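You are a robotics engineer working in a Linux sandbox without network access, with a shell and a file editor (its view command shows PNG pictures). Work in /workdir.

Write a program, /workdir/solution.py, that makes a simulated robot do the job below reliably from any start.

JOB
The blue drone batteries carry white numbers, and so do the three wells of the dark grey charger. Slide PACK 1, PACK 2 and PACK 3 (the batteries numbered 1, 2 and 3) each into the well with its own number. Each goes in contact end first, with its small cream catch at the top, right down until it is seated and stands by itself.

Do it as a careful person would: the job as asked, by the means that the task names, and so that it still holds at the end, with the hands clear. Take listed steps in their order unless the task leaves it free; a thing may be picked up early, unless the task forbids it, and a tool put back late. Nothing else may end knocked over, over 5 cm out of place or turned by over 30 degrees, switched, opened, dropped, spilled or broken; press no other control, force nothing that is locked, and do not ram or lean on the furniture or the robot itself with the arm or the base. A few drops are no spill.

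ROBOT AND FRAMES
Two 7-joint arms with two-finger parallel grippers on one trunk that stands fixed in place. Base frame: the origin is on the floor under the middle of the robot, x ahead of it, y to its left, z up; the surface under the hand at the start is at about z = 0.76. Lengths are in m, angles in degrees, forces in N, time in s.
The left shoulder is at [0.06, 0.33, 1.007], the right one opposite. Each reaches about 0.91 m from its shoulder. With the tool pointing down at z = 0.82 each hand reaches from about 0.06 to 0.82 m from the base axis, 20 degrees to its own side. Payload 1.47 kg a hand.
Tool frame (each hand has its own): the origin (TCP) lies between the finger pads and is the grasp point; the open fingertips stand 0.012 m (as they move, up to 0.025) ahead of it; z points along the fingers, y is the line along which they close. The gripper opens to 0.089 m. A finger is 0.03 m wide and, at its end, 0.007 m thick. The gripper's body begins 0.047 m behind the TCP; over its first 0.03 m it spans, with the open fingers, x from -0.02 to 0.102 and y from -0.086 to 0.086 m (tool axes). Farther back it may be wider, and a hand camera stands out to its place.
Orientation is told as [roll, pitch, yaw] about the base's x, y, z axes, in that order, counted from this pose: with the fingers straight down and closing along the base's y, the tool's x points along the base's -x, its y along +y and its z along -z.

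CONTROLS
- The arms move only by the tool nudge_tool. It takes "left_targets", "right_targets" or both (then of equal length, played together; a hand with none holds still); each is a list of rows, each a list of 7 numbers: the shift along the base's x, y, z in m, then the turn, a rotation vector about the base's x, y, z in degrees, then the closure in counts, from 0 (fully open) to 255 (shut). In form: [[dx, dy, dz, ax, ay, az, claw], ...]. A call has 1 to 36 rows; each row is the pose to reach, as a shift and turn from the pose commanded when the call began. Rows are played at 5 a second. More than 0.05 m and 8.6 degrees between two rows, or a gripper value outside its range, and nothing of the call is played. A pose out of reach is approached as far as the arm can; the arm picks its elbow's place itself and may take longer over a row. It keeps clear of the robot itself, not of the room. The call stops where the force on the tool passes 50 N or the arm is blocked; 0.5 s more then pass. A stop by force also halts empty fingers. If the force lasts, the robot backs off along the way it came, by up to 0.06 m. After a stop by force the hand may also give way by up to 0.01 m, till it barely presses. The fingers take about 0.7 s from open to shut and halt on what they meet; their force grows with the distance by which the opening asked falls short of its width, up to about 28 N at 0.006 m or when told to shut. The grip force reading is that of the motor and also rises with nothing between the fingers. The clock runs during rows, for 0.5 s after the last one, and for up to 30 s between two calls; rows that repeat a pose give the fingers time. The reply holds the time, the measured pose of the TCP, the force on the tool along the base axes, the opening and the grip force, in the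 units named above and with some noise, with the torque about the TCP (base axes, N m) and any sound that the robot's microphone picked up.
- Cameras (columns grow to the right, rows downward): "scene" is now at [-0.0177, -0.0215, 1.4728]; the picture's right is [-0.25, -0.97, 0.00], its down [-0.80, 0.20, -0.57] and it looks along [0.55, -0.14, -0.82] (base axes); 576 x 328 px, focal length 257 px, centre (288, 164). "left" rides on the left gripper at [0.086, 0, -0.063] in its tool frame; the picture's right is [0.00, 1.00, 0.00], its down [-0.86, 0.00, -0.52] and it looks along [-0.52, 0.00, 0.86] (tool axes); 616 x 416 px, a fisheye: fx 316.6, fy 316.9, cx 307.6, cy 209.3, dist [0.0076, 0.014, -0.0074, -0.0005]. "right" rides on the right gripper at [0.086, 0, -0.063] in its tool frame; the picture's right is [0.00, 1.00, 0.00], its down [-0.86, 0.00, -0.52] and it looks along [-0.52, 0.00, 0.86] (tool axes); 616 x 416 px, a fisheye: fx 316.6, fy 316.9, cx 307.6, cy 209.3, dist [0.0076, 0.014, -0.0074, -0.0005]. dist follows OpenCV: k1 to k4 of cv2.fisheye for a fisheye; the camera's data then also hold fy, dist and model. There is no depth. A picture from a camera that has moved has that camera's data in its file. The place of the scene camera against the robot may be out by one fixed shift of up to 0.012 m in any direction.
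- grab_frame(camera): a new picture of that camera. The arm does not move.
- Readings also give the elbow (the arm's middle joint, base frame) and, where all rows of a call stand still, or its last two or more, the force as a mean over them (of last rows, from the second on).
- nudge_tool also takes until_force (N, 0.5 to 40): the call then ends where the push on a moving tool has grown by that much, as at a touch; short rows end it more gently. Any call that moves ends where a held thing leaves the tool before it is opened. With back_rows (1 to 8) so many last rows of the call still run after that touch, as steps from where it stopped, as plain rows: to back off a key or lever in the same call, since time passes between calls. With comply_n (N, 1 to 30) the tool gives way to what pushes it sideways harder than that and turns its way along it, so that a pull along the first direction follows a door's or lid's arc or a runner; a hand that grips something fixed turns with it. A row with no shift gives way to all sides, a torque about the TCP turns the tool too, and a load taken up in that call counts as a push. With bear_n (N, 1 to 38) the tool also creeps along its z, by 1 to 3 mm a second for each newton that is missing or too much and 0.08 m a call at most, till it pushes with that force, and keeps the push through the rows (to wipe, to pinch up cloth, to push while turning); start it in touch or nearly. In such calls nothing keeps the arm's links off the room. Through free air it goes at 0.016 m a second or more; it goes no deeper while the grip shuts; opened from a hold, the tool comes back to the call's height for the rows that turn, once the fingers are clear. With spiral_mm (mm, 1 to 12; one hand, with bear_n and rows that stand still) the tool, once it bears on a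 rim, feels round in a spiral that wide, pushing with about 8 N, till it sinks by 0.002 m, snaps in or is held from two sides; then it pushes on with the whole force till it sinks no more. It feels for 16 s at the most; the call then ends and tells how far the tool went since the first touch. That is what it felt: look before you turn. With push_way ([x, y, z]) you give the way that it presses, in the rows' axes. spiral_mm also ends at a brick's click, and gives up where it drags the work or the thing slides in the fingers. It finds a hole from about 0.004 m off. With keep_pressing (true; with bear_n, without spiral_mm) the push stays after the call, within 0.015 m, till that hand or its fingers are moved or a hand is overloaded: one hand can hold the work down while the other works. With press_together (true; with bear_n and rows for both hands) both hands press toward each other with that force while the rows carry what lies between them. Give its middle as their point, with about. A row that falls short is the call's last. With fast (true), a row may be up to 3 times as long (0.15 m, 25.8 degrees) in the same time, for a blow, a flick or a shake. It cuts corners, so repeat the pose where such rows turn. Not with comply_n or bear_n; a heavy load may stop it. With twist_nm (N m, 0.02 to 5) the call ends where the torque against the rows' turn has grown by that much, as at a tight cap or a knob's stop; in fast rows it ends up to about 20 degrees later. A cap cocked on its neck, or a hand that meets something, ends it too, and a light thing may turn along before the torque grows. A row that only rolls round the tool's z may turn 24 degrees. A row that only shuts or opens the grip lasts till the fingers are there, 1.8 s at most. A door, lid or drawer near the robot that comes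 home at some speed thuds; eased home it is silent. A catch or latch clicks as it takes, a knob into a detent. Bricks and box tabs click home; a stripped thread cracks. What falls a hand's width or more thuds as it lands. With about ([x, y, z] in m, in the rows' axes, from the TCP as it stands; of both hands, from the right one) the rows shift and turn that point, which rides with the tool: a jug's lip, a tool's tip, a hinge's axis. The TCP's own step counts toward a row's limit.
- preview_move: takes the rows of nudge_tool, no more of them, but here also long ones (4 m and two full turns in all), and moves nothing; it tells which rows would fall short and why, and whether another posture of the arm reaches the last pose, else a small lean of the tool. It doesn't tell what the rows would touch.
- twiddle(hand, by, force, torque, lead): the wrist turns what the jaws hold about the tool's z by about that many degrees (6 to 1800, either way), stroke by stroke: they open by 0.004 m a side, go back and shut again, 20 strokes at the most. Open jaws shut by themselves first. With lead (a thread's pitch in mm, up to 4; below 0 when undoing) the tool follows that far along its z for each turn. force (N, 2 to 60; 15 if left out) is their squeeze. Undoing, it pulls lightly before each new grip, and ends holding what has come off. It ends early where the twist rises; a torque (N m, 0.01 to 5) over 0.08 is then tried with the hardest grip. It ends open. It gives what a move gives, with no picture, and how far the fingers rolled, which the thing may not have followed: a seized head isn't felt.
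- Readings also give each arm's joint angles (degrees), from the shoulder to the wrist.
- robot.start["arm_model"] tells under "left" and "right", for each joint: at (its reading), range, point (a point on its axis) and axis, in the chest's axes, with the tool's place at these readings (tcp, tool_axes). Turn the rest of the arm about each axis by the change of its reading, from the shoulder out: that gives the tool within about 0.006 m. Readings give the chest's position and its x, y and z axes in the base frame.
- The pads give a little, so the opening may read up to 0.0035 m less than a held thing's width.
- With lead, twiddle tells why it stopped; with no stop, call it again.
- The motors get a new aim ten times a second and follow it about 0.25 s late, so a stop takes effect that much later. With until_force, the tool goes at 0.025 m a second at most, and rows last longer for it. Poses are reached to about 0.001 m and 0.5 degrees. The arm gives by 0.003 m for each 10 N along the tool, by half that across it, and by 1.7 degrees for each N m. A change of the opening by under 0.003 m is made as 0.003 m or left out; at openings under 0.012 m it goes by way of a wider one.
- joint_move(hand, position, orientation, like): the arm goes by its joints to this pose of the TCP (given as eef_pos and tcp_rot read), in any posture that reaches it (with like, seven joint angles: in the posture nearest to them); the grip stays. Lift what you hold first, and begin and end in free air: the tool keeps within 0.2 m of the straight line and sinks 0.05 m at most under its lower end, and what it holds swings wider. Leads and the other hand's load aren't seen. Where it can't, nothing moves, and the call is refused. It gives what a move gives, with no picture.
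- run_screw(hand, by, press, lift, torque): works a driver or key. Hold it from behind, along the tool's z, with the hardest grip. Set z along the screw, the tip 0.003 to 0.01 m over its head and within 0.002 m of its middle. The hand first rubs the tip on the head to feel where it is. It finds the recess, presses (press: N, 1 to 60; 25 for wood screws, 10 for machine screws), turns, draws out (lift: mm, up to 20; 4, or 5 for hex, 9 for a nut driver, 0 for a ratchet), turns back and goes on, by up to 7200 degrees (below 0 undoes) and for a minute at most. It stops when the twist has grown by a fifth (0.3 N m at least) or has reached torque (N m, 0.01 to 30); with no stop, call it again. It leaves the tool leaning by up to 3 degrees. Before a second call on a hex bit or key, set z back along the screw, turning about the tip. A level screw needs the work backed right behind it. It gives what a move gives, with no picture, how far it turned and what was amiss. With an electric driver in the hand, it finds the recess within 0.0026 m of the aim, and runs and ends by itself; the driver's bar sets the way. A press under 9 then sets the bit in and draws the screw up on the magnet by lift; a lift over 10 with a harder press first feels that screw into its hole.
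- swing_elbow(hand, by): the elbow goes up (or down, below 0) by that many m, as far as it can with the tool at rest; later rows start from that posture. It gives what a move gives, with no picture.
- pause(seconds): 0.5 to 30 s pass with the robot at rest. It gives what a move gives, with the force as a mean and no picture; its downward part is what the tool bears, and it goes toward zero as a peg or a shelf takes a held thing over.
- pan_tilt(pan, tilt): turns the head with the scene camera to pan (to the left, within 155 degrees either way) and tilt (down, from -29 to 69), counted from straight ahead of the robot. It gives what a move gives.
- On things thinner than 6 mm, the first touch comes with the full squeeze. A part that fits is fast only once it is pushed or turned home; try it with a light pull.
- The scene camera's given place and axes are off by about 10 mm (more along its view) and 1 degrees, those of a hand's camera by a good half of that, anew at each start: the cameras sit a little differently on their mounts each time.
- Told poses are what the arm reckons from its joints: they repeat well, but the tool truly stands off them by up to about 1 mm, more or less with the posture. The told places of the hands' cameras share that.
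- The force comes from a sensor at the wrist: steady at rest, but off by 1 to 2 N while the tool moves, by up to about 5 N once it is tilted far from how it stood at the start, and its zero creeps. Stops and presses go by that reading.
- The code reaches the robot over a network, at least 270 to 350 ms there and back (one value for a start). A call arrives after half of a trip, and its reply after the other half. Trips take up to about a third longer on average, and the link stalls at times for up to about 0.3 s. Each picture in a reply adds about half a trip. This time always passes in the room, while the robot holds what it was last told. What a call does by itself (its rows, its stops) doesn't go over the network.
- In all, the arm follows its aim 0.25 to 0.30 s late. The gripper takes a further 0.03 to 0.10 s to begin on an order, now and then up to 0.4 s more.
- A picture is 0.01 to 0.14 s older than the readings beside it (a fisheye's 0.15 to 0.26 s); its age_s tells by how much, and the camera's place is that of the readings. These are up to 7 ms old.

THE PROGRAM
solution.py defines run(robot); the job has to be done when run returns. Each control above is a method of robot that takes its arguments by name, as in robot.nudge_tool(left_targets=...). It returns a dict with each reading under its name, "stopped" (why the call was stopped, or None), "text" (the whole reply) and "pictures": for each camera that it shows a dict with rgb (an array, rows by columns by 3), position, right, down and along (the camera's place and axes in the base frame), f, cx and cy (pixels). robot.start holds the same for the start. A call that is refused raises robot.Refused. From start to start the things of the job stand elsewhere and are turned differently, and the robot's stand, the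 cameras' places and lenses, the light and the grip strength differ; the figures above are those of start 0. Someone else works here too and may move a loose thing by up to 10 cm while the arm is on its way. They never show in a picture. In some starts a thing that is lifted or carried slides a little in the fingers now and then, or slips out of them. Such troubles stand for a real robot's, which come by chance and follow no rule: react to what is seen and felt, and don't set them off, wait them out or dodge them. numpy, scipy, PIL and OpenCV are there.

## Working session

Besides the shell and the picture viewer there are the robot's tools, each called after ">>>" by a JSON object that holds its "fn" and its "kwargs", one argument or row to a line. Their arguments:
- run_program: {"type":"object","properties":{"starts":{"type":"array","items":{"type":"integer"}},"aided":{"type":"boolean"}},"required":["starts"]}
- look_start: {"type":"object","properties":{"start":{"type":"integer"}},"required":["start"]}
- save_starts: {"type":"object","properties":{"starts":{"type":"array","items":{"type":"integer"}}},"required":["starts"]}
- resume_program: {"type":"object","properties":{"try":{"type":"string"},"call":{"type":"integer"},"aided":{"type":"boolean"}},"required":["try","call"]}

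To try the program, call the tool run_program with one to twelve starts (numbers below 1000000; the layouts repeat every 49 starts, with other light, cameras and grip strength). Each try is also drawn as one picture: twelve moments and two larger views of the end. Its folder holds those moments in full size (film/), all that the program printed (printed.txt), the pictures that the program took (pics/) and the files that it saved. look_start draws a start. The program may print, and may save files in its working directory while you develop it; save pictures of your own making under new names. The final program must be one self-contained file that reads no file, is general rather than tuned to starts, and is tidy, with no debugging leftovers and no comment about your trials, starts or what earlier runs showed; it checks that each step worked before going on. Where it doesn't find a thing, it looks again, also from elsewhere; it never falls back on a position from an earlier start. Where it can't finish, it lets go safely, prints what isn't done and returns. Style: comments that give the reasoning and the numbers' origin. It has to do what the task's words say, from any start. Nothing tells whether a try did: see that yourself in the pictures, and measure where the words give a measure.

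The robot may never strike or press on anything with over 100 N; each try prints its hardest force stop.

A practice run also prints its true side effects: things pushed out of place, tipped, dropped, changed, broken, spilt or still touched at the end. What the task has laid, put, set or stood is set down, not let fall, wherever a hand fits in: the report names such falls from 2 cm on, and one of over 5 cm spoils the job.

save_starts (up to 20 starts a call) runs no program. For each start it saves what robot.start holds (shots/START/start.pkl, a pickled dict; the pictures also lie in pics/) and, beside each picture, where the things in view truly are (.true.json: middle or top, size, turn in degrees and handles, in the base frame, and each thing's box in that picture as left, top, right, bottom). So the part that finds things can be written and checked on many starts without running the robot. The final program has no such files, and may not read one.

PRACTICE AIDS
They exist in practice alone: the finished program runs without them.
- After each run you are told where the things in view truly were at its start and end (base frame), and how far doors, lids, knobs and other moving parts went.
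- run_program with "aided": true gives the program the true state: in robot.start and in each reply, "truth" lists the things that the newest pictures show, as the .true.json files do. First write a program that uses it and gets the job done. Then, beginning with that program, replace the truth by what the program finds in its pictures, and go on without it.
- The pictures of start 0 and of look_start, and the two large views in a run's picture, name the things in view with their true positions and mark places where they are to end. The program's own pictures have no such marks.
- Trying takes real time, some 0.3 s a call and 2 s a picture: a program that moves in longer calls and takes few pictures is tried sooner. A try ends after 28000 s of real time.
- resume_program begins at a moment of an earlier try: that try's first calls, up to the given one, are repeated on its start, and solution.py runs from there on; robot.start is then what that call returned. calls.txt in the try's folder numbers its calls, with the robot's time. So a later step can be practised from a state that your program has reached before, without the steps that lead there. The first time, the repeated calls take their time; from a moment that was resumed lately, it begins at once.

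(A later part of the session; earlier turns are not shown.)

```bash
cd /workdir && cat parts/p4* parts/p5*
```

```text
# ---------------------------------------------------------------- free space

class Depth:
    """A stereo pair's depth picture. Both views are redrawn as if they looked straight down,
    so that the table, whose texture is weak, has one disparity all over."""
    FOCAL, HALF = 300, 360  # about the lens's own resolution, and 50 degrees to each side

    def __init__(self, a, b, nearest):
        self.nearest = nearest
        self.origin, base = a.T[:3, 3], b.T[:3, 3] - a.T[:3, 3]
        self.R = np.roll(axes(base, np.cross(base, Z)), 1, axis=1)
        self.gain = self.FOCAL * norm(base)
        looks = a.T[:3, 2] @ self.R
        self.corner = np.round(self.FOCAL * looks[:2] / max(looks[2], 0.7)) - self.HALF
        columns, rows = np.meshgrid(*(self.corner[:, None] + np.arange(2 * self.HALF)) / self.FOCAL)
        rays = np.dstack([columns, rows, np.ones_like(rows)]) @ self.R.T
        span = 16 * int(np.ceil(self.gain / nearest / 16))
        images, seen = [], []
        for view in (a, b):
            uv = view.pixels(rays @ view.T[:3, :3])
            # The logarithm brings out the texture of dark things.
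            image = cv2.GaussianBlur(np.log(read(view.rgb, uv, cv2.INTER_CUBIC) + np.float32(10)), (0, 0), 0.7)
            images.append(np.pad(np.clip((image - 2.3) * 76, 0, 255).astype(np.uint8), ((0, 0), (span, 0), (0, 0))))
            seen.append(cv2.erode(read(view.free, uv, cv2.INTER_NEAREST), np.ones((5, 5), np.uint8)))
        matcher = cv2.StereoSGBM_create(0, span, 5, P1=150, P2=1500, disp12MaxDiff=1, preFilterCap=15,
                                        uniquenessRatio=8, speckleWindowSize=60, speckleRange=1,
                                        mode=cv2.STEREO_SGBM_MODE_HH)
        disparity = matcher.compute(*images)[:, span:] / 16
        rows, columns = np.indices(disparity.shape)
        good = (disparity > 2) & (seen[0] > 0) & (read(seen[1], np.dstack([columns - disparity, rows]), cv2.INTER_NEAREST) > 0)
        # A tenth of a degree between the views is half a pixel: level the result on the table.
        excess = disparity - self.gain * rays[..., 2] / (TABLE - self.origin[2])
        counts, edges = np.histogram(excess[good], np.arange(-1.5, 1.5, 0.125))
        disparity -= np.median(np.r_[0, excess[good & (abs(excess - edges[ndimage.gaussian_filter1d(counts, 2).argmax()]) < 0.5)]])
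        self.depth = np.where(good, self.gain / np.maximum(disparity, 1), np.inf).astype(np.float32)
        self.points = self.origin + rays[good] * self.depth[good][:, None]

    def beyond(self, points, window):
        """How far behind each point the nearest surface in a window of pixels is seen, less the
        depth's error at 0.4 px of disparity; minus infinity where nothing is seen."""
        nearest = cv2.erode(self.depth, np.ones((window, window), np.uint8))
        nearest[cv2.blur(np.isfinite(self.depth).astype(np.float32), (window, window)) < 0.6] = -np.inf
        local = (points - self.origin) @ self.R
        depth = np.maximum(local[:, 2], 0.01)
        uv = np.rint(self.FOCAL * local[:, :2] / depth[:, None] - self.corner).astype(int) + 1
        uv = uv.clip(0, 2 * self.HALF + 1)
        behind = np.pad(nearest, 1, constant_values=-np.inf)[uv[:, 1], uv[:, 0]] - depth
        return np.where(depth > self.nearest, behind - 0.4 * depth ** 2 / self.gain, -np.inf)


class Space:
    """What stands over the table, in cells of 0.01 m, out to where the arms reach."""
    CELL, FIRST, SHAPE = 0.01, np.array([0.2, -1.1, TABLE]), (100, 221, 33)

    def __init__(self):
        self.centres = self.FIRST + self.CELL * grid(*map(np.arange, self.SHAPE))
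        self.votes = np.zeros(self.SHAPE, np.float32)  # above 0 seen filled, below 0 seen empty
        self.on_table = np.ones(self.SHAPE[:2], bool)
        self.top_seen = np.zeros(self.SHAPE[:2], bool)
        self.plain = np.ones(self.SHAPE[:2], bool)  # where the table's own colour shows
        self.measure((self.centres[:, 2] < TABLE + 0.3).reshape(self.SHAPE))  # until it has been seen

    def cells(self, points):
        index = np.rint((points - self.FIRST) / self.CELL).astype(int)
        inside = np.clip(index, 0, np.array(self.SHAPE) - 1)
        return tuple(np.moveaxis(inside, -1, 0)), norm(index - inside, axis=-1) * self.CELL

    def add(self, depth, robot, weight):
        """Count a depth picture in, leaving out what lies in the robot's own spheres."""
        points = depth.points[::2]
        high = points[:, 2] > TABLE + 0.02
        high[high] = (cdist(points[high], robot[:, :3]) < robot[:, 3] + 0.025).any(1)
        cells, outside = self.cells(points[~high])
        count = np.zeros(self.SHAPE)
        np.add.at(count, tuple(c[outside == 0] for c in cells), 1)
        # A surface that covers a quarter of a cell fills it: few stray matches gather so.
        size = depth.FOCAL * self.CELL / np.maximum((self.centres - depth.origin) @ depth.R[:, 2], 0.05)
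        filled = count >= np.minimum(size.reshape(self.SHAPE) ** 2 / 8, 12)
        empty = (depth.beyond(self.centres, 7) > self.CELL / 2).reshape(self.SHAPE) & ~filled
        self.votes = np.clip(self.votes + weight * (1.5 * filled - empty), -3, 3)
        self.top_seen |= filled[:, :, 0]

    def stamp(self, points):
        self.votes[self.cells(points)[0]] = 3

    def update(self):
        labels, _ = ndimage.label(ndimage.binary_opening(self.top_seen))
        top = np.argwhere(labels == np.bincount(labels[labels > 0], minlength=2).argmax())
        self.on_table = cv2.fillConvexPoly(np.zeros(self.SHAPE[:2], np.uint8),
                                           cv2.convexHull(top[:, ::-1].astype(np.int32)), 1) > 0
        # Unseen cells count as filled where something 0.03 m thick could stand in them unseen,
        # and right beside cells that were seen filled.
        filled, unseen = self.votes > 0, self.votes == 0
        filled[:, :, 0] = self.on_table
        standing = np.logical_and.accumulate(filled | unseen | (np.arange(self.SHAPE[2]) < 2), axis=2)
        standing = ndimage.binary_opening(standing & self.on_table[:, :, None], np.ones((3, 3, 1)))
        # Small clusters that float more than 0.04 m from all else are stray matches.
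        labels, _ = ndimage.label(ndimage.maximum_filter(filled, 5))
        filled &= (np.bincount(labels[filled], minlength=labels.max() + 1) >= 40)[labels]
        self.measure(filled | (unseen & (standing | ndimage.binary_dilation(filled, iterations=2))))

    def measure(self, solid):
        solid[:, :, 0] = True
        self.solid = solid
        empty = self.on_table & self.plain & ~solid[:, :, 2:].any(2)
        self.clearing = ndimage.distance_transform_edt(np.pad(empty, 1), sampling=self.CELL)[1:-1, 1:-1]
        self.field = ndimage.distance_transform_edt(~solid, sampling=self.CELL).astype(np.float32)

    def gap(self, spheres):
        """Distance of each sphere (x, y, z, radius) from the filled cells."""
        return look_up(self.field, (spheres[..., :3] - self.FIRST) / self.CELL, self.CELL) - spheres[..., 3]

    def bare(self, points):
        """How far each point is, seen from above, from the table's edge and from all on it."""
        return self.clearing[self.cells(points)[0][:2]]


def look_up(field, index, cell):
    """A distance field's values between its cells, continued beyond its border."""
    inside = np.clip(index, 0, np.array(field.shape) - 1)
    values = ndimage.map_coordinates(field, inside.reshape(-1, 3).T, order=1).reshape(index.shape[:-1])
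    return np.hypot(values, norm(index - inside, axis=-1) * cell)


class Relief:
    """The heights round a battery, from three close stereo pairs, fine enough for fingers."""
    CELL, HALF, LAYERS = 0.0015, 85, 55

    def __init__(self, depths, ground, footprint):
        """ground: the battery's place and heading on the table; footprint: its half sizes."""
        size, maps = 2 * self.HALF + 1, []
        x, y = abs(np.indices((size, size)) - self.HALF) * self.CELL
        # Stereo fattens the battery by up to 0.004 m: that rim takes its neighbours' height.
        rim = np.maximum(x - footprint[0], y - footprint[1])
        for depth in depths:
            local = place(inv(ground), depth.points)
            index = np.rint(local[:, :2] / self.CELL).astype(int) + self.HALF
            inside = ((index >= 0) & (index < size)).all(1)
            height = np.full((size, size), -np.inf)
            np.maximum.at(height, tuple(index[inside].T), local[inside, 2])
            unknown = np.isinf(height) | (rim < 0.004)
            nearest = ndimage.distance_transform_edt(unknown, return_distances=False, return_indices=True)
            maps.append(height[tuple(nearest)])
        self.height = ndimage.median_filter(np.median(maps, 0), 3)
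        self.height[(rim < 0.001) | (self.height < 0.005)] = -1  # the table's own noise is 0.002 m
        self.height[0, 0] = 0
        solid = self.height[:, :, None] >= self.CELL * np.arange(self.LAYERS)
        self.field = ndimage.distance_transform_edt(~solid, sampling=self.CELL)

    def gap(self, spheres):
        """Distance of spheres, in the frame of the ground, from all but battery and table."""
        index = spheres[..., :3] / self.CELL + [self.HALF, self.HALF, 0]
        return look_up(self.field, index, self.CELL) - spheres[..., 3]


# ---------------------------------------------------------------- drawings to compare with

FINE = 0.0005  # cell of the drawings of faces and digits
# Middle lines of the digits, in hundredths of their height. The 4 is there to be told apart.
STROKES = {
    1: [[(-27, 22), (0, 41), (3, 41), (3, -41)], [(-27, -42), (29, -42)]],
    2: [[(-23, 22), (-17, 37), (0, 43), (17, 38), (22, 20), (12, 2), (-15, -20), (-26, -42), (28, -42)]],
    3: [[(-24, 26), (-15, 39), (0, 43), (17, 38), (22, 22), (14, 6), (-5, 1), (16, -4), (25, -20),
         (18, -38), (0, -44), (-18, -39), (-26, -25)]],
    4: [[(16, -43), (16, 42), (10, 42), (-30, -22), (33, -22)]],
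}


def paint(half, cell, ground, boxes):
    """A raster about the origin, filled with boxes (x0, x1, y0, y1, value)."""
    x, y = np.meshgrid(*(cell * np.arange(-round(h / cell), round(h / cell) + 1) for h in half))
    image = np.full(x.shape, ground, np.float32)
    for x0, x1, y0, y1, value in boxes:
        image[(x >= x0) & (x <= x1) & (y >= y0) & (y <= y1)] = value
    return image


def digit_drawing(number, height):
    canvas = np.zeros((121, 101), np.uint8)
    cv2.polylines(canvas, [np.array(s, np.int32) + (50, 60) for s in STROKES[number]], False, 255, 17)
    scale = height / 100 / FINE
    return cv2.resize(canvas.astype(np.float32), None, fx=scale, fy=scale, interpolation=cv2.INTER_AREA)


def digit_edges(number, T, height):
    """Both edges of the strokes of a white digit printed at T, a point every millimetre."""
    edges = []
    for line in STROKES[number]:
        points = place(T, np.c_[line, np.zeros(len(line))] * height / 100)
        for (a, b), side in itertools.product(zip(points, points[1:]), (1, -1)):
            normal = side * unit(np.cross(b - a, Z))
            edges.append(stretch(*(np.array([a, b]) + 0.085 * height * normal), normal, int(norm(b - a) / 0.001)))
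    return np.concatenate(edges)


def likeness(views, T, drawing):
    """Correlation of a drawing, laid in the x-y plane of T, with the views that face it. It
    may shift by 0.0015 m; nearer views count more. Zero if no view shows it."""
    raster = plane(T, *((np.arange(n + 6) - (n + 5) / 2) * FINE for n in drawing.shape[::-1]))
    total = weights = 0.0
    for view in views:
        to_eye = view.T[:3, 3] - T[:3, 3]
        facing = abs(unit(to_eye) @ T[:3, 2])
        patch, seen = view.sample(view.grey, raster)
        if facing > 0.3 and seen.mean() > 0.95:
            pixel = norm(to_eye) / view.focal[0] / np.sqrt(facing)
            blurred = cv2.GaussianBlur(drawing, (0, 0), 0.7 * pixel / FINE)
            total += cv2.matchTemplate(patch, blurred, cv2.TM_CCOEFF_NORMED).max() / pixel ** 4
            weights += 1 / pixel ** 4
    return total / weights if weights else 0.0


def read_digit(views, T, height):
    """How like each digit the print at T is."""
    return {number: likeness(views, T, digit_drawing(number, height)) for number in STROKES}


def mosaic(views, shade, height, cell):
    """The table seen from above, true for things of one height: shade(view) from the view that
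    looks most steeply at each place. Returns it and the pose of its first cell."""
    origin = pose([*Space.FIRST[:2], height])
    raster = plane(origin, *(np.arange(0, n * Space.CELL, cell) for n in Space.SHAPE[:2]))
    image, nearest = np.full(raster.shape[:2], np.nan, np.float32), np.full(raster.shape[:2], 1.5)
    for view in views:
        values, seen = view.sample(shade(view), raster)
        slant = norm(raster[..., :2] - view.T[:2, 3], axis=2) / (view.T[2, 3] - height)
        better = seen & (slant < nearest)
        image[better], nearest[better] = values[better], slant[better]
    return np.nan_to_num(image, nan=np.nanmedian(image)), origin


def best_places(image, origin, cell, drawing, headings, method, count):
    """The poses where a square drawing fits a mosaic best, more than 0.03 m apart."""
    half = len(drawing) // 2
    turned = (ndimage.rotate(drawing, -deg(a), reshape=False, order=1, mode="nearest") for a in headings)
    padded = np.pad(image, half, mode="edge")
    scores = np.array([cv2.matchTemplate(padded, d, method) for d in turned])
    best, found = scores.max(0), []
    for _ in range(count):
        row, column = np.unravel_index(best.argmax(), best.shape)
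        found.append(origin @ pose([column * cell, row * cell, 0], turn(2, headings[scores[:, row, column].argmax()])))
        cv2.circle(best, (int(column), int(row)), round(0.03 / cell), float(best.min()), -1)
    return found


# ---------------------------------------------------------------- batteries

# A battery's frame: x towards the catch end, z out of the face with the number and the catch;
# the face opposite carries a label. All sizes of battery and charger are measured on the parts.
PACK = np.array([0.037, 0.0175, 0.0095])  # half its length, width and thickness
# Its corners: an eight-sided section, which narrows by 0.0026 m a side towards the catch end.
HULL = np.concatenate([grid([x], [inset - y, y - inset], [inset - z, z - inset])
                       for x, inset in ((-0.037, 0), (0.0334, 0), (0.037, 0.0026))
                       for y, z in ((0.0175, 0.0058 + 0.6 * inset), (0.0138 + 0.6 * inset, 0.0095))])
DIGIT_AT, DIGIT_HEIGHT = pose([-0.0306, 0, PACK[2]]), 0.0086
LABEL, BARCODE = (-0.0286, 0.0282, -0.013, 0.013), (0.0087, 0.0253, -0.0012, 0.01)
CATCH, RECESS = (0.0284, 0.0361, -0.0038, 0.0038), (0.0262, 0.035, -0.005, 0.005)
END_PLATE, CONTACTS = (-0.0067, 0.0045, -0.0135, 0.0135), (-0.0066, -0.0009, -0.009, 0.009)  # z, then y
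LABEL_FACE = paint((0.034, 0.015), FINE, 0.45, [(*LABEL, 0.15), (-0.028, 0.024, -0.011, -0.007, 0.4), (*BARCODE, 0.85)])


def number_face(number):
    """The middle strip of the face: digit, and catch in its dark gap, on blue."""
    face = paint((0.035, 0.008), FINE, 0, [(*RECESS, -120), (*CATCH, 200)])
    digit = digit_drawing(number, DIGIT_HEIGHT)
    row, column = (len(face) - len(digit)) // 2, round((0.035 + DIGIT_AT[0, 3]) / FINE) - digit.shape[1] // 2
    face[row:row + len(digit), column:column + digit.shape[1]] += digit
    return face


def corners(T):
    return place(T, grid(*[(-1, 1)] * 3) * (PACK + 0.001))


def pack_marks(T, view, number):
    """The edges of those prints and plates of a battery that face the view."""
    eye = (inv(T) @ view.T)[:3, 3]
    marks = [np.zeros((0, 9))]
    if unit(eye - PACK * Z)[2] > 0.2:
        marks.append(digit_edges(number, DIGIT_AT, DIGIT_HEIGHT))
        if eye[0] > 0:  # the catch slopes away from the contact end; its recess has three sides
            marks += [rectangle(*CATCH, PACK[2] - 0.0004, 1), rectangle(*RECESS, PACK[2], -1)[:36]]
    if unit(eye + PACK * Z)[2] < -0.2:
        marks += [rectangle(*LABEL, -PACK[2], -1), rectangle(*BARCODE, -PACK[2], 1)]
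    for end, plate in ((1, END_PLATE), (-1, CONTACTS)):
        if end * unit(eye - end * PACK * X)[0] > 0.2:
            marks.append(rectangle(*plate, end * PACK[0], end)[:, [2, 1, 0, 5, 4, 3, 8, 7, 6]])
    return np.concatenate(marks)


def pack_outline(T, view):
    """The edges of a battery's silhouette as the view sees it, a point every 0.0025 m."""
    eye, edges = (inv(T) @ view.T)[:3, 3], []
    rays = HULL - eye
    seen = rays @ axes(-eye, np.eye(3)[abs(eye).argmin()])
    ring = cv2.convexHull((seen[:, :2] / seen[:, 2:]).astype(np.float32), returnPoints=False)[:, 0]
    for a, b in zip(ring, np.roll(ring, -1)):
        normal = np.cross(unit(rays[a]), rays[b])  # as long as the edge looks
        edges.append(stretch(HULL[a], HULL[b], unit(normal) * np.sign(normal @ eye), int(norm(normal) / 0.0025)))
    return np.concatenate(edges)


def pack_sights(T, view, number):
    return [(view, view.grey, pack_marks(T, view, number)), (view, -view.redness, pack_outline(T, view))]


def pack_contrast(view, poses, number, width=1.5, every=1):
    """How well a battery shows at each of some like poses: about 0.8 where it really is."""
    logs, sights = (np.log(view.grey + 10), 2 * blueness(view)), pack_sights(poses[len(poses) // 2], view, number)
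    return edge_contrast(view, [(log, edges[::every]) for log, (_, _, edges) in zip(logs, sights)], poses, width)


def fit_lying(views, T, reach):
    """Refine the place and heading of a battery on the table from its blue outline."""
    up = abs(T[2, :3]) > 0.9
    sights = [(v, -v.redness, pack_outline(T, v)) for v in views]
    return fit_edges(sights, T, np.r_[np.where(up, 0, 0.01), np.where(up, 0.2, 0)], reach)


def blueness(view):
    """Log of blue over red, counted from the picture's median so that a colour cast drops out.
    Batteries lie about 0.7 above the table; bluer things must not outdo them."""
    ratio = np.log((view.rgb[..., 2] + np.float32(20)) / (view.rgb[..., 0] + np.float32(20)))
    ratio -= np.median(ratio[view.free > 0])
    return np.minimum(ratio, 0.8)


def nearest_views(views, T, count):
    showing = [v for v in views if v.sample(v.grey, place(T, grid([-0.035, 0.035], [-0.015, 0.015], [0]))[None])[1].all()]
    return sorted(showing, key=lambda v: distance(v.T, T))[:count]


def face_likeness(views, T):
    """How like a battery at T the views look, going by whichever of its big faces shows."""
    scores = []
    for side, drawing in [(1, number_face(n)) for n in STROKES] + [(-1, LABEL_FACE)]:
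        facing = [v for v in views if side * (inv(T) @ v.T)[2, 3] > PACK[2]]
        scores.append(likeness(facing, T @ pose(side * PACK * Z), drawing))
    return max(scores)


class Pack:
    """A battery lying on the table: its pose, and how like each digit its number looks."""

    def __init__(self, T, score, views):
        self.T, self.score = T, score
        self.number, self.looks = None, 0  # set once it has been read; close looks that failed to
        self.digits = read_digit([v for v in views if (inv(T) @ v.T)[2, 3] > 0], T @ DIGIT_AT, DIGIT_HEIGHT)

    def lead(self, number):
        """By how much the number is likelier than any other."""
        return self.digits[number] - max(v for k, v in self.digits.items() if k != number)


def find_packs(views, rolls=(0,)):
    """All batteries in the views. rolls: how they may lie, in quarter turns from number up."""
    cell = 0.002
    image, origin = mosaic(views, blueness, TABLE + 1.7 * PACK[2], cell)
    inside = paint((0.05, 0.05), cell, 0, [(-0.034, 0.034, -0.015, 0.015, 1)])
    around = paint((0.05, 0.05), cell, 0, [(-0.046, 0.046, -0.027, 0.027, 1), (-0.039, 0.039, -0.02, 0.02, 0)])
    drawing = inside / inside.sum() - 0.6 * around / around.sum()
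    found = []
    for spot in best_places(image, origin, cell, drawing, rad(np.arange(0, 180, 7.5)), cv2.TM_CCORR, 14):
        close = nearest_views(views, spot, 3)
        for roll in rolls if close else ():
            T = pose([*spot[:2, 3], TABLE + PACK[2 - roll % 2]], spot[:3, :3] @ turn(0, roll * np.pi / 2))
            T, share = fit_lying(close, T, 0.006 * close[0].focal[0] / distance(close[0].T, T))
            for way in (T, pose(T[:3, 3], turn(2, np.pi) @ T[:3, :3])):
                score = face_likeness(close, way)
                if score > 0.55 and share > 0.4:
                    found.append(Pack(way, score, close))
    found.sort(key=lambda pack: -pack.score - max(pack.digits.values()))
    return [p for k, p in enumerate(found) if all(distance(p.T, o.T) > 0.03 for o in found[:k])]


def fit_held(view, expected, grip, number, sideways=(0,)):
    """The pose of a battery in a grip (None if it is not seen there), and whether it has slid.

    Between the pads it can only slide and swing in their plane; sideways allows for a view
    from the other arm. A view tells little about depth, so the pose at which it was gripped
    stands, but for a small correction, unless another one fits clearly better."""
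    closing, pads = closing_axis(grip), pose((grip @ pose(0.012 * Z))[:3, 3])
    loose, slides = np.arange(3) != closing, np.arange(-0.012, 0.0121, 0.0015)

    def refine(T, shift, swing):
        spread = np.r_[np.where(loose, shift, 0.002), rad(np.where(loose, 0.7, swing))]
        T = fit_edges(pack_sights(T, view, number), T, spread, 4)[0]
        return pack_contrast(view, T[None], number)[0], T

    score, best = unmoved = refine(expected, 0.001, 0.7)
    moves = grid(slides, slides, rad(np.arange(-15, 16, 2.5)), sideways)
    change = np.zeros((len(moves), 6))
    change[:, [*np.flatnonzero(loose), 3 + closing, closing]] = moves
    for swing in rad([0, 28, -28, 56, -56]):
        poses = expected @ pads @ pose(R=turn(closing, swing)) @ step(change) @ inv(pads)
        coarse = pack_contrast(view, poses, number, 2.5, 3)
        tops = ndimage.maximum_filter(coarse.reshape(len(slides), len(slides), -1, len(sideways)), 3)
        peaks = np.flatnonzero(coarse == tops.ravel())
        for k in peaks[np.argsort(-coarse[peaks])[:4]]:
            found, T = refine(poses[k], 0.003, 3)
            found -= 0.1 + 0.1 * abs(swing)
            if found > score:
                score, best = found, T
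        if score > 0.55:
            break
    return best if score > 0.3 else None, best is not unmoved[1]


# ---------------------------------------------------------------- charger

# The charger's frame: the mouth of its middle well; x along the wells, the display at -y.
RIM, WELL_DEPTH, PITCH = TABLE + 0.038, 0.028, 0.052
WELLS = [(x - 0.0188, x + 0.0188, -0.0107, 0.0107) for x in (-PITCH, 0, PITCH)]
DISPLAY, DISPLAY_DROP = (-0.076, -0.004, -0.063, -0.041), 0.016
WELL_DIGIT_AT, WELL_DIGIT_HEIGHT = pose(-0.017 * Y), 0.0065
# Middles and half sizes, from any well, of its block, the deck with the buttons and two neighbours.
CHARGER_BOXES = np.array([((0, 0, -0.016), (0.14, 0.025, 0.02)), ((0, -0.05, -0.024), (0.14, 0.035, 0.016)),
                          ((-PITCH, 0, 0.009), PACK[[1, 2, 0]]), ((PITCH, 0, 0.009), PACK[[1, 2, 0]])])
CHARGER_EDGES = np.concatenate([rectangle(*well, 0, -1) for well in WELLS] + [rectangle(*DISPLAY, -DISPLAY_DROP, -1)])


def seat(x):
    """A battery's pose when seated in the well at x, in the charger's frame. Its number faces
    the display: only so do its contacts, which sit off centre, meet the pins."""
    return pose([x, 0, PACK[0] - WELL_DEPTH], axes(-Y, Z))


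def fit_charger(views, T, filled, reach, wells=None):
    """Refine the pose of the charger, in which the wells at the places `filled` hold batteries.
    Its height and tilt may give as much as the camera's pose may be out."""
    digits = [digit_edges(number, pose(x * X) @ WELL_DIGIT_AT, WELL_DIGIT_HEIGHT) for number, x in (wells or {}).items()]
    edges = np.concatenate([CHARGER_EDGES] + digits)
    sights = [(v.without([corners(T @ seat(x)) for x in filled]), v.grey, edges) for v in views]
    return fit_edges(sights, T, [0.01, 0.01, 0.001, rad(0.2), rad(0.2), 0.1], reach)


def level(T):
    return pose([*T[:2, 3], RIM], axes(Z, T[:3, 0]))


def stands_in(views, T, number):
    """Whether the part above the rim shows a battery at T, to within 0.003 m."""
    sights = []
    for view in views:
        for _, image, edges in pack_sights(T, view, number):
            sights.append((view, image, edges[edges[:, 0] > WELL_DEPTH - PACK[0] + 0.002]))
    found, share = fit_edges(sights, T, [0.002] * 3 + [rad(1.5)] * 3, 6)
    return share > 0.45 and abs(found[2, 3] - T[2, 3]) < 0.003


def find_charger(views, filled):
    """The charger's pose, or None."""
    cell = 0.003
    image, origin = mosaic(views, lambda v: np.log(v.grey + 10), RIM, cell)
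    # Log brightness of table, case, display and wells, drawn about the middle of the case.
    boxes = np.array([(-0.084, 0.084, -0.083, 0.023, 0), (*DISPLAY, -0.3)] + [(*well, -1) for well in WELLS])
    drawing, found = paint((0.102, 0.102), cell, 0.9, boxes + [0, 0, 0.03, 0.03, 0]), []
    for middle in best_places(image, origin, cell, drawing, rad(np.arange(0, 360, 5)), cv2.TM_CCOEFF_NORMED, 8):
        spot = middle @ pose(0.03 * Y)
        close = nearest_views(views, spot, 3)
        if close:
            found.append(fit_charger(close, spot, filled, 0.006 * close[0].focal[0] / distance(close[0].T, spot)))
    T, share = max(found, key=lambda fit: fit[1], default=(None, 0))
    return T if share > 0.6 else None


def read_wells(views, T):
    """Where along the charger the well of each number is, or None if that cannot be read."""
    places = (-PITCH, 0, PITCH)
    digits = [read_digit(views, T @ pose(x * X) @ WELL_DIGIT_AT, WELL_DIGIT_HEIGHT) for x in places]
    ranked = sorted(((sum(d[n] for d, n in zip(digits, order)), order)
                     for order in itertools.permutations((1, 2, 3))), reverse=True)
    (best, order), (second, _) = ranked[:2]
    return dict(zip(order, places)) if best > 1.8 and best - second > 0.1 else None
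```

```bash
cd /workdir && cat parts/p6* parts/p7*
```

```text
# ---------------------------------------------------------------- arms

# Links and joint ranges as robot.start["arm_model"] gives them; the two arms mirror each other.
UPPER, FORE, WRIST = np.array([(0.0525, 0, 0.293), (-0.0775, 0, 0.3425), (-0.076, 0, 0.2468)])
CHAIN = [(2, 0 * Z), (1, 0 * Z), (2, 0 * Z), (1, UPPER), (2, FORE), (1, 0 * Z), (2, WRIST)]  # axis, link before it
LOW, HIGH = rad([[-175, -116, -175, -3, -175, -95, -175], [175, 118, 175, 181, 175, 178, 175]])
LEVER = np.array([0.7, 0.7, 0.5, 0.5, 0.3, 0.3, 0.15])  # how far a radian of each joint swings the hand
DOWN = np.diag([-1.0, 1, -1])  # the tool's axes at roll, pitch and yaw of zero
# Spheres that cover the left arm: joint, centre in that joint's frame, radius.
LINKS = np.array([
    (1, 0, 0, 0, .075), (2, 0, 0, .093, .06), (2, 0, 0, .183, .06), (2, .0525, 0, .293, .06),
    (2, .0525, .06, .293, .055), (3, 0, .105, 0, .055), (3, -.04, .105, .045, .05),
    (3, -.0775, .1, .085, .05), (3, -.0775, .05, .09, .05), (3, -.0775, 0, .09, .05),
    (3, -.0775, 0, .16, .045), (3, -.0775, 0, .22, .045), (4, 0, .035, -.11, .045),
    (4, 0, .06, -.055, .04), (4, 0, .055, 0, .048), (4, 0, 0, 0, .05),
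    (5, -.076, 0, 0, .05), (5, -.076, 0, .06, .045)])
UPPER_ARM, FOREARM, FROM_WRIST = slice(0, 4), slice(9, 14), slice(14, None)
# The gripper's body in the tool frame: palm, housing, flange and its knobs, box, camera, stalk.
BODY = np.array([
    (0, -.033, -.069, .022), (0, 0, -.069, .022), (0, .033, -.069, .022), (0, -.02, -.11, .037),
    (0, .02, -.11, .037), (0, 0, -.15, .04), (0, -.04, -.165, .02), (0, .04, -.165, .02),
    (-.036, 0, -.1, .025), (.087, 0, -.074, .024), (.085, 0, -.095, .02), (.055, 0, -.113, .018)])
# The arms' pedestals and the head's mast.
TRUNK = np.r_[grid([0.06], [-0.33, 0.33], [0.8, 0.9], [0.07]), grid([-0.06], [0], np.arange(0.8, 1.55, 0.1), [0.09])]
CEILING = 1.45  # no part goes above the head camera, where nothing has been looked at


def hand_spheres(opening, fine=False):
    """Spheres that cover the gripper; fine ones follow the fingers to about a millimetre."""
    half, tip = opening / 2, fingertip(opening)
    finger = [[(0, half + 0.016, tip - 0.046, 0.014), (0, half + 0.026, tip - 0.061, 0.016),
               (0, half / 2 + 0.042, tip - 0.085, 0.018)]]
    if fine:
        finger += [grid(np.linspace(-0.0115, 0.0115, 5), [half + 0.0036], [tip - 0.0035], [0.0037]),
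                   grid(np.linspace(-0.0105, 0.0105, 4), [half + 0.0045], [tip - 0.011], [0.0047]),
                   grid([-0.009, 0, 0.009], [half + 0.006], [tip - 0.022, tip - 0.033], [0.0062])]
    else:
        finger += [grid([0], [half + 0.004], [tip - 0.008, tip - 0.027], [0.016])]
    finger = np.concatenate(finger)
    return np.r_[BODY, finger, finger * [1, -1, 1, 1]]


def carry(T, spheres):
    centres = place(T, spheres[:, :3])
    return np.concatenate([centres, np.broadcast_to(spheres[:, 3:], centres.shape[:-1] + (1,))], -1)


def apart(a, b):
    """The least gap between two sets of spheres (or between each pair of a stack of sets)."""
    squares = ((a[..., :3] ** 2).sum(-1)[..., :, None] + (b[..., :3] ** 2).sum(-1)[..., None, :]
               - 2 * a[..., :3] @ np.swapaxes(b[..., :3], -1, -2))
    return (np.sqrt(abs(squares)) - a[..., :, None, 3] - b[..., None, :, 3]).min((-1, -2))


def loaded_hand(grip):
    """Spheres of a hand and its battery. A grip is the tool's pose in the battery's frame."""
    return np.r_[hand_spheres(span(grip)), carry(inv(grip), grid([-0.024, 0, 0.024], [0], [0], [0.02]))]


def closing_axis(grip):
    return abs(grip[:3, 1]).argmax()


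def span(grip):
    """The battery's size between the pads."""
    return 2 * PACK[closing_axis(grip)]


def strain(q):
    """What makes a posture bad for exact straight moves: joints within 20 degrees of their
    ends, an elbow that is nearly straight (at 23 degrees) or a wrist that is."""
    near = np.maximum(0, rad(20) - np.minimum(q - LOW, HIGH - q)).sum(-1)
    return 4 * near + 4 * np.maximum(0, rad(55) - q[..., 3]) + 2 * np.maximum(0, rad(15) - abs(q[..., 5]))


def travel(a, b):
    return norm((a - b) * (LEVER + 0.2), axis=-1)


class Arm:
    def __init__(self, hand):
        self.hand, self.side = hand, 1 if hand == "left" else -1
        self.shoulder = np.array([0.06, 0.33 * self.side, 1.007])
        self.signs = np.array([-self.side if axis == 2 else 1 for axis, _ in CHAIN])
        self.mount, self.error = MOUNT, np.zeros(6)
        self.claw, self.grip, self.parking = 0, None, None

    def take_readings(self, reply):
        self.q, self.opening = rad(reply[self.hand + "_joint angles"]), reply[self.hand + "_width"]
        R = Rotation.from_euler("xyz", reply[self.hand + "_tcp_rot"], degrees=True).as_matrix() @ DOWN
        self.T = pose(reply[self.hand + "_eef_pos"], R)

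    def frames(self, q):
        """The pose after each joint, for a posture or a stack of them; the last is the tool's."""
        T, result = pose(self.shoulder), []
        for k, (axis, link) in enumerate(CHAIN):
            T = T @ pose(link, turn(axis, q[..., k] * self.signs[k] + np.pi * (k == 6)))
            result.append(T)
        return np.stack(result, -3)

    def tool(self, q):
        return self.frames(q)[..., 6, :, :]

    def shape(self):
        return hand_spheres(self.opening) if self.grip is None else loaded_hand(self.grip)

    def spheres(self, q, hand):
        frames = self.frames(q)
        local = np.c_[LINKS[:, 1:4] * [1, self.side, 1], np.ones(len(LINKS))]
        links = np.einsum("...kij,kj->...ki", frames[..., LINKS[:, 0].astype(int), :, :], local)
        links[..., 3] = LINKS[:, 4]
        return np.concatenate([links, carry(frames[..., 6, :, :], hand)], -2)

    def stretch(self, T):
        """Shoulder to the foot of the tool's axis; the arm cannot make it more than 0.72 m."""
        return norm(T[..., :3, 3] - WRIST[2] * T[..., :3, 2] - self.shoulder, axis=-1)

    def postures(self, T):
        """All postures that put the tool at T, with the last joint in steps of 6 degrees. That
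        joint fixes the wrist's place, which gives the elbow, then the wrist, then the shoulder."""
        last = rad(np.arange(-168, 169, 6.0))
        R6 = T[:3, :3] @ turn(2, np.pi - last)
        reach = T[:3, 3] - R6 @ WRIST - self.shoulder
        seen = np.einsum("nji,nj->ni", R6, reach)
        found = []
        with np.errstate(invalid="ignore", divide="ignore"):
            elbow = np.arccos(((reach ** 2).sum(1) - UPPER @ UPPER - FORE @ FORE) / (2 * norm(UPPER) * norm(FORE)))
            elbow += np.arctan2(UPPER[0], UPPER[2]) - np.arctan2(FORE[0], FORE[2])
            bent = turn(1, -elbow) @ UPPER + FORE
            twist = np.arcsin(-seen[:, 1] / bent[:, 0])
            for roll, way in itertools.product((twist, np.pi - twist), (1, -1)):
                pitch = np.arctan2(bent[:, 0] * np.cos(roll), bent[:, 2]) - np.arctan2(seen[:, 0], seen[:, 2])
                R = R6 @ turn(1, -pitch) @ turn(2, -roll) @ turn(1, -elbow)
                found.append(np.c_[np.arctan2(way * R[:, 1, 2], way * R[:, 0, 2]), way * np.arccos(R[:, 2, 2]),
                                   np.arctan2(way * R[:, 2, 1], -way * R[:, 2, 0]), elbow, roll, pitch, last])
            q = (np.concatenate(found) * self.signs + np.pi) % (2 * np.pi) - np.pi
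        return q[((q > LOW + rad(5)) & (q < HIGH - rad(5))).all(1)]

    def follow(self, q, T):
        """The postures that a short straight move to T leads to from a stack q, and which of
        them get there (damped least squares)."""
        first = q
        for _ in range(6):
            frames = self.frames(q)
            tool, spin = frames[:, 6], np.stack([frames[:, k, :3, axis] for k, (axis, _) in enumerate(CHAIN)], 1)
            J = np.concatenate([np.cross(spin, tool[:, None, :3, 3] - frames[:, :, :3, 3]), 0.3 * spin], 2)
            J = J * self.signs[:, None]
            miss = np.c_[T[..., :3, 3] - tool[:, :3, 3], 0.15 * np.cross(tool[:, :3, :3], T[..., :3, :3], axis=-2).sum(-1)]
            q = q + (J @ np.linalg.solve(J.swapaxes(1, 2) @ J + 1e-4 * np.eye(6), miss[..., None]))[..., 0]
        inside = ((q > LOW + rad(4)) & (q < HIGH - rad(4))).all(1)
        return q, inside & (norm(miss, axis=1) < 0.001) & (abs(q - first).max(1) < 0.8) & (q[:, 3] > rad(32))

    def own_gap(self, spheres):
        """How near the arm comes to itself and the trunk."""
        return np.minimum.reduce([apart(spheres[..., FROM_WRIST, :], spheres[..., UPPER_ARM, :]),
                                  apart(spheres[..., len(LINKS):, :], spheres[..., FOREARM, :]),
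                                  apart(spheres[..., UPPER_ARM.stop:, :], TRUNK)])


# ---------------------------------------------------------------- moving

MARGIN = 0.02  # kept from the map on free moves: its cells are 0.01 m, and its depths as coarse


def camera_pose(eye, heading, tilt):
    """A camera that looks down, raised by tilt towards the heading at the top of its picture."""
    return pose(eye, turn(2, heading) @ turn(1, -tilt) @ axes(-Z, -Y))


class Rig:
    """The robot's calls, and moves that go round what the map holds."""

    def __init__(self, robot):
        self.robot, self.space = robot, Space()
        self.arms = Arm("left"), Arm("right")
        self.random = np.random.default_rng(0)
        self.note(robot.start)

    def other(self, arm):
        return self.arms[arm is self.arms[0]]

    def holder(self):
        return next((arm for arm in self.arms if arm.grip is not None), None)

    def note(self, reply):
        for arm in self.arms:
            arm.take_readings(reply)

    def call(self, control, **arguments):
        """Run a control and check that what was held still is. Returns whether it ran through."""
        reply = control(**arguments)
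        self.note(reply)
        if reply["stopped"] and self.holder():
            self.note(self.robot.pause(seconds=0.5))  # emptied fingers need this long to shut
        for arm in self.arms:
            if arm.grip is not None and arm.opening < span(arm.grip) - 0.008:
                arm.grip = None
                raise Dropped(arm)
        return not reply["stopped"]

    def slide(self, arm, T, stride=0.02, **options):
        """A straight move; its last row is repeated so that the arm is still for a picture."""
        shift, spin = offset(arm.T, T)
        count = max(1, int(np.ceil(max(norm(shift) / stride, norm(spin) / rad(5)))))
        rows = [[*map(float, np.r_[shift, deg(spin)] * k / count), arm.claw] for k in range(1, count + 1)]
        done = self.call(self.robot.nudge_tool, **{arm.hand + "_targets": rows + rows[-1:]}, **options)
        return done and distance(arm.T, T) < 0.005

    def set_opening(self, arm, opening):
        """The counts are those that the gripper's own width readings gave."""
        arm.claw = int(np.interp(opening, [0, 0.0188, 0.037, 0.0508, 0.068, 0.0888], [255, 200, 150, 110, 60, 0]))
        self.slide(arm, arm.T)

    def grasp(self, arm, grip):
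        """Shut the fingers. The pads give, so a battery reads up to 0.0035 m less than it is."""
        self.set_opening(arm, 0)
        if -0.0045 < arm.opening - span(grip) < 0.003:
            arm.grip = grip
        return arm.grip is not None

    def release(self, arm, play=0.0035):
        arm.grip = None
        self.set_opening(arm, arm.opening + 2 * play)

    def look(self, arm):
        picture = self.robot.grab_frame(camera=arm.hand)["pictures"][arm.hand]
        view = View(picture, arm.hand, arm.opening, arm.error)
        view.mask_fingers(arm.mount)
        view.robot = np.concatenate([a.spheres(a.q, a.shape()) for a in self.arms])
        return view

    def room(self, arm, q, shape, others):
        """For each sphere of the arm, its gap from the map, the robot and the ceiling."""
        spheres = arm.spheres(q, shape)
        # The spheres overstate the arm itself; the other arm may stand 0.01 m off its plan.
        robot = np.minimum(arm.own_gap(spheres) + 0.01, apart(spheres, others) - 0.01)
        top = CEILING - spheres[..., 2] - spheres[..., 3]
        return np.minimum(np.minimum(self.space.gap(spheres), top), robot[..., None]), spheres

    def reach(self, arm, poses, shape=BODY):
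        """The postures at poses[0] from which straight moves lead through the other poses, with
        their costs, cheapest first. The other arm is taken to be parked."""
        first = there = arm.postures(poses[0]) if arm.stretch(poses[0]) < 0.73 else np.zeros((0, 7))
        cost, other = np.zeros(len(first)), self.other(arm)
        others = other.spheres(other.q if other.parking is None else other.parking, hand_spheres(0.089))
        for T in poses:
            if not len(first):
                break
            there, ok = arm.follow(there, T)
            room = self.room(arm, there, shape, others)[0][:, UPPER_ARM.stop - 1:]
            # Links need more room than the hand: the arm picks its elbow's place itself.
            room[:, :len(LINKS) - UPPER_ARM.stop + 1] -= 0.008
            room = room.min(1)
            cost = np.maximum(cost, strain(there) + 100 * np.maximum(0, MARGIN - room))
            ok &= room > 0.003
            first, there, cost = first[ok], there[ok], cost[ok]
        # Of equally good postures take those with the elbow up and near to the present one.
        cost += 0.3 * travel(first, arm.q) + 3 * np.maximum(0, 1.15 - arm.frames(first)[:, 3, 2, 3])
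        return [(cost[k], first[k]) for k in np.argsort(cost)]

    def route(self, arm, goal):
        """Postures from here to the goal between which the joints can turn freely, or None.
        A lazy road map: only the legs of the cheapest way so far are checked."""
        shape, other = arm.shape(), self.other(arm)
        others = other.spheres(other.q, other.shape())
        nodes = np.array([arm.q, goal])
        end_room, end_spheres = self.room(arm, nodes, shape, others)

        def leg(a, b):
            q = np.linspace(a, b, 3 + int(abs(b - a) @ LEVER / 0.025))
            room, spheres = self.room(arm, q, shape, others)
            # Where an end of the route is tight, the margin grows only with the way from there.
            away = norm(spheres[:, None, :, :3] - end_spheres[..., :3], axis=-1)
            if (room < np.minimum(MARGIN, (end_room - 0.004 + 0.15 * away).min(1))).any():
                return np.inf
            risk = 0
            if arm.grip is not None:  # a battery is carried low and, where it can be, over bare table
                carried = spheres[:, -2, :3]
                risk = np.mean(5 * (carried[:, 2] - TABLE) + 30 * np.maximum(0, 0.05 - self.space.bare(carried))
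                               + 10 * ~self.space.on_table[self.space.cells(carried)[0][:2]])
            return travel(a, b) * (1 + risk) + 0.3

        known, ends = {}, arm.tool(nodes)[:, :3, 3]
        for wildness in (0.1, 0.25, 0.5, 0.8):
            share = self.random.uniform(-0.1, 1.1, (40, 1)).clip(0, 1)
            q = arm.q + share * (goal - arm.q) + wildness * self.random.normal(size=(40, 7)) * (1 - LEVER)
            spot = ends[0] + share * (ends[1] - ends[0]) + 0.2 * wildness * self.random.normal(size=(40, 3))
            spot[:, 2] += self.random.uniform(0, 0.15 + 0.3 * wildness, 40)
            q = arm.follow(q, pose(spot, arm.tool(q)[:, :3, :3]))[0]
            q = q[((q > LOW + rad(8)) & (q < HIGH - rad(8))).all(1) & (q[:, 3] > rad(35))]
            nodes = np.r_[nodes, q[self.room(arm, q, shape, others)[0].min(1) > MARGIN]]
            costs = travel(nodes[:, None], nodes) * (1 if arm.grip is None else 2) + 0.3
            for _ in range(60):
                for (i, j), cost in known.items():
                    costs[i, j] = costs[j, i] = cost
                lengths, before = dijkstra(costs, indices=1, return_predecessors=True)
                if np.isinf(lengths[0]):
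                    break
                path = [0]
                while path[-1] != 1:
                    path.append(before[path[-1]])
                fresh = [(i, j) for i, j in zip(path, path[1:]) if (i, j) not in known]
                if not fresh:
                    return nodes[path[1:]]
                known.update({(i, j): leg(nodes[i], nodes[j]) for i, j in fresh})
        return None

    def swing(self, arm, q, halvings=4):
        """Turn the joints to q. The robot refuses, or takes another posture, where the tool
        would bulge or sink much; half of such a move bulges a quarter as far."""
        T, way = arm.tool(q), arm.tool(np.linspace(arm.q, q, 11))[:, :3, 3]
        bulge = norm(way - np.linspace(way[0], way[-1], 11), axis=1).max()
        if not halvings or (bulge < 0.12 and way[:, 2].min() > way[[0, -1], 2].min() - 0.03):
            try:
                angles = Rotation.from_matrix(T[:3, :3] @ DOWN).as_euler("xyz", degrees=True)
                if not self.call(self.robot.joint_move, hand=arm.hand, position=T[:3, 3].tolist(),
                                 orientation=angles.tolist(), like=deg(q).tolist()):
                    raise Blocked(f"the {arm.hand} arm met something")
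                return
            except self.robot.Refused:
                if not halvings:
                    if not self.slide(arm, T):
                        raise Setback(f"the {arm.hand} arm does not get to its place") from None
                    return
        self.swing(arm, (arm.q + q) / 2, halvings - 1)
        self.swing(arm, q, halvings - 1)

    def go(self, arm, options):
        """Move to the first of some (cost, posture) that has a route; tries only unlike ones."""
        tried = []
        for _, goal in options:
            if len(tried) < 4 and all(travel(goal, q) > 0.5 for q in tried):
                tried.append(goal)
                path = self.route(arm, goal)
                if path is not None:
                    for q in path:
                        self.swing(arm, q)
                    return
        raise Setback(f"no free way for the {arm.hand} arm")

    def park(self, arm):
        if arm.parking is not None and distance(arm.T, arm.tool(arm.parking)) > 0.02:
            self.go(arm, [(0, arm.parking)] + self.reach(arm, [arm.tool(arm.parking)], arm.shape()))

    def work_at(self, arm, options):
        """Clear the other arm away, then go."""
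        self.park(self.other(arm))
        self.go(arm, options)

    def survey(self, shift):
        """Stereo pairs of the table from four stations an arm, moved by shift. From 0.5 m up a
        picture spans 0.7 m, and the fingers pass over things as tall as 0.3 m."""
        views = []
        for arm in self.arms:
            for x, y, tilt in ((0.36, 0.12, 5), (0.68, 0.12, 12), (0.68, 0.55, 12), (0.36, 0.55, 5)):
                eye = np.array([x, y * arm.side, TABLE + 0.5]) + shift
                T = camera_pose(eye, 0, rad(tilt)) @ inv(MOUNT)
                poses = [T, pose([0.04, 0.04 * arm.side, 0]) @ T]
                options = self.reach(arm, poses, arm.shape())
                if options:
                    self.work_at(arm, options)
                    for T in poses:
                        self.slide(arm, T, 0.03)
                        views.append(self.look(arm))
            arm.parking = arm.q
        return views

    def chart(self, views):
        """Draw the map anew from a survey."""
        self.space = Space()
        # Flat things are lost in the depths' noise, but grey, white or black lie 0.4 from wood.
        self.space.plain = abs(mosaic(views, blueness, TABLE, Space.CELL)[0].T) < 0.25
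        for a, b in zip(views[::2], views[1::2]):
            self.space.add(Depth(a, b, 0.18), a.robot, 1)
        self.space.update()

    def inspect(self, T, heights, arms):
        """Three close pictures of what lies at T, from as steeply above as an arm can, and
        their depths, which also go into the map. The longest baseline lies across T's x."""
        shifts = pose(np.array([(-0.007, -0.018, 0), (0.014, 0, 0), (-0.007, 0.018, 0)]) @ T[:3, :3].T)
        choices = sorted((20 * (height - heights[0]) + 5 * slant, height, slant, heading) for height in heights
                         for slant in rad([0, 12, 24, 36]) for heading in rad(np.arange(0, 360, 30)))
        best = None
        for (price, height, slant, heading), arm in itertools.product(choices, arms):
            if best is None or price < best[0]:
                eye = T[:3, 3] + height * (Z - np.tan(slant) * turn(2, heading) @ X)
                # Aimed 10 degrees short, so that the thing shows above the fingers.
                poses = shifts @ camera_pose(eye, heading, slant - rad(10)) @ inv(arm.mount)
                options = self.reach(arm, poses, arm.shape())
                if options and (best is None or price + options[0][0] < best[0]):
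                    best = price + options[0][0], arm, poses, options
        if best is None:
            raise Setback("no hand can look there")
        _, arm, poses, options = best
        self.work_at(arm, options)
        if arm.grip is None and arm.claw:
            self.set_opening(arm, 0.089)
        views = []
        for tool in poses:
            self.slide(arm, tool)
            view = self.look(arm)
            views.append(view if arm.grip is None else view.without([corners(view.tool @ inv(arm.grip))]))
        depths = [Depth(a, b, 0.09) for a, b in itertools.combinations(views, 2)]
        for depth in depths:
            self.space.add(depth, views[0].robot, 1)
        self.space.update()
        return views, depths
```

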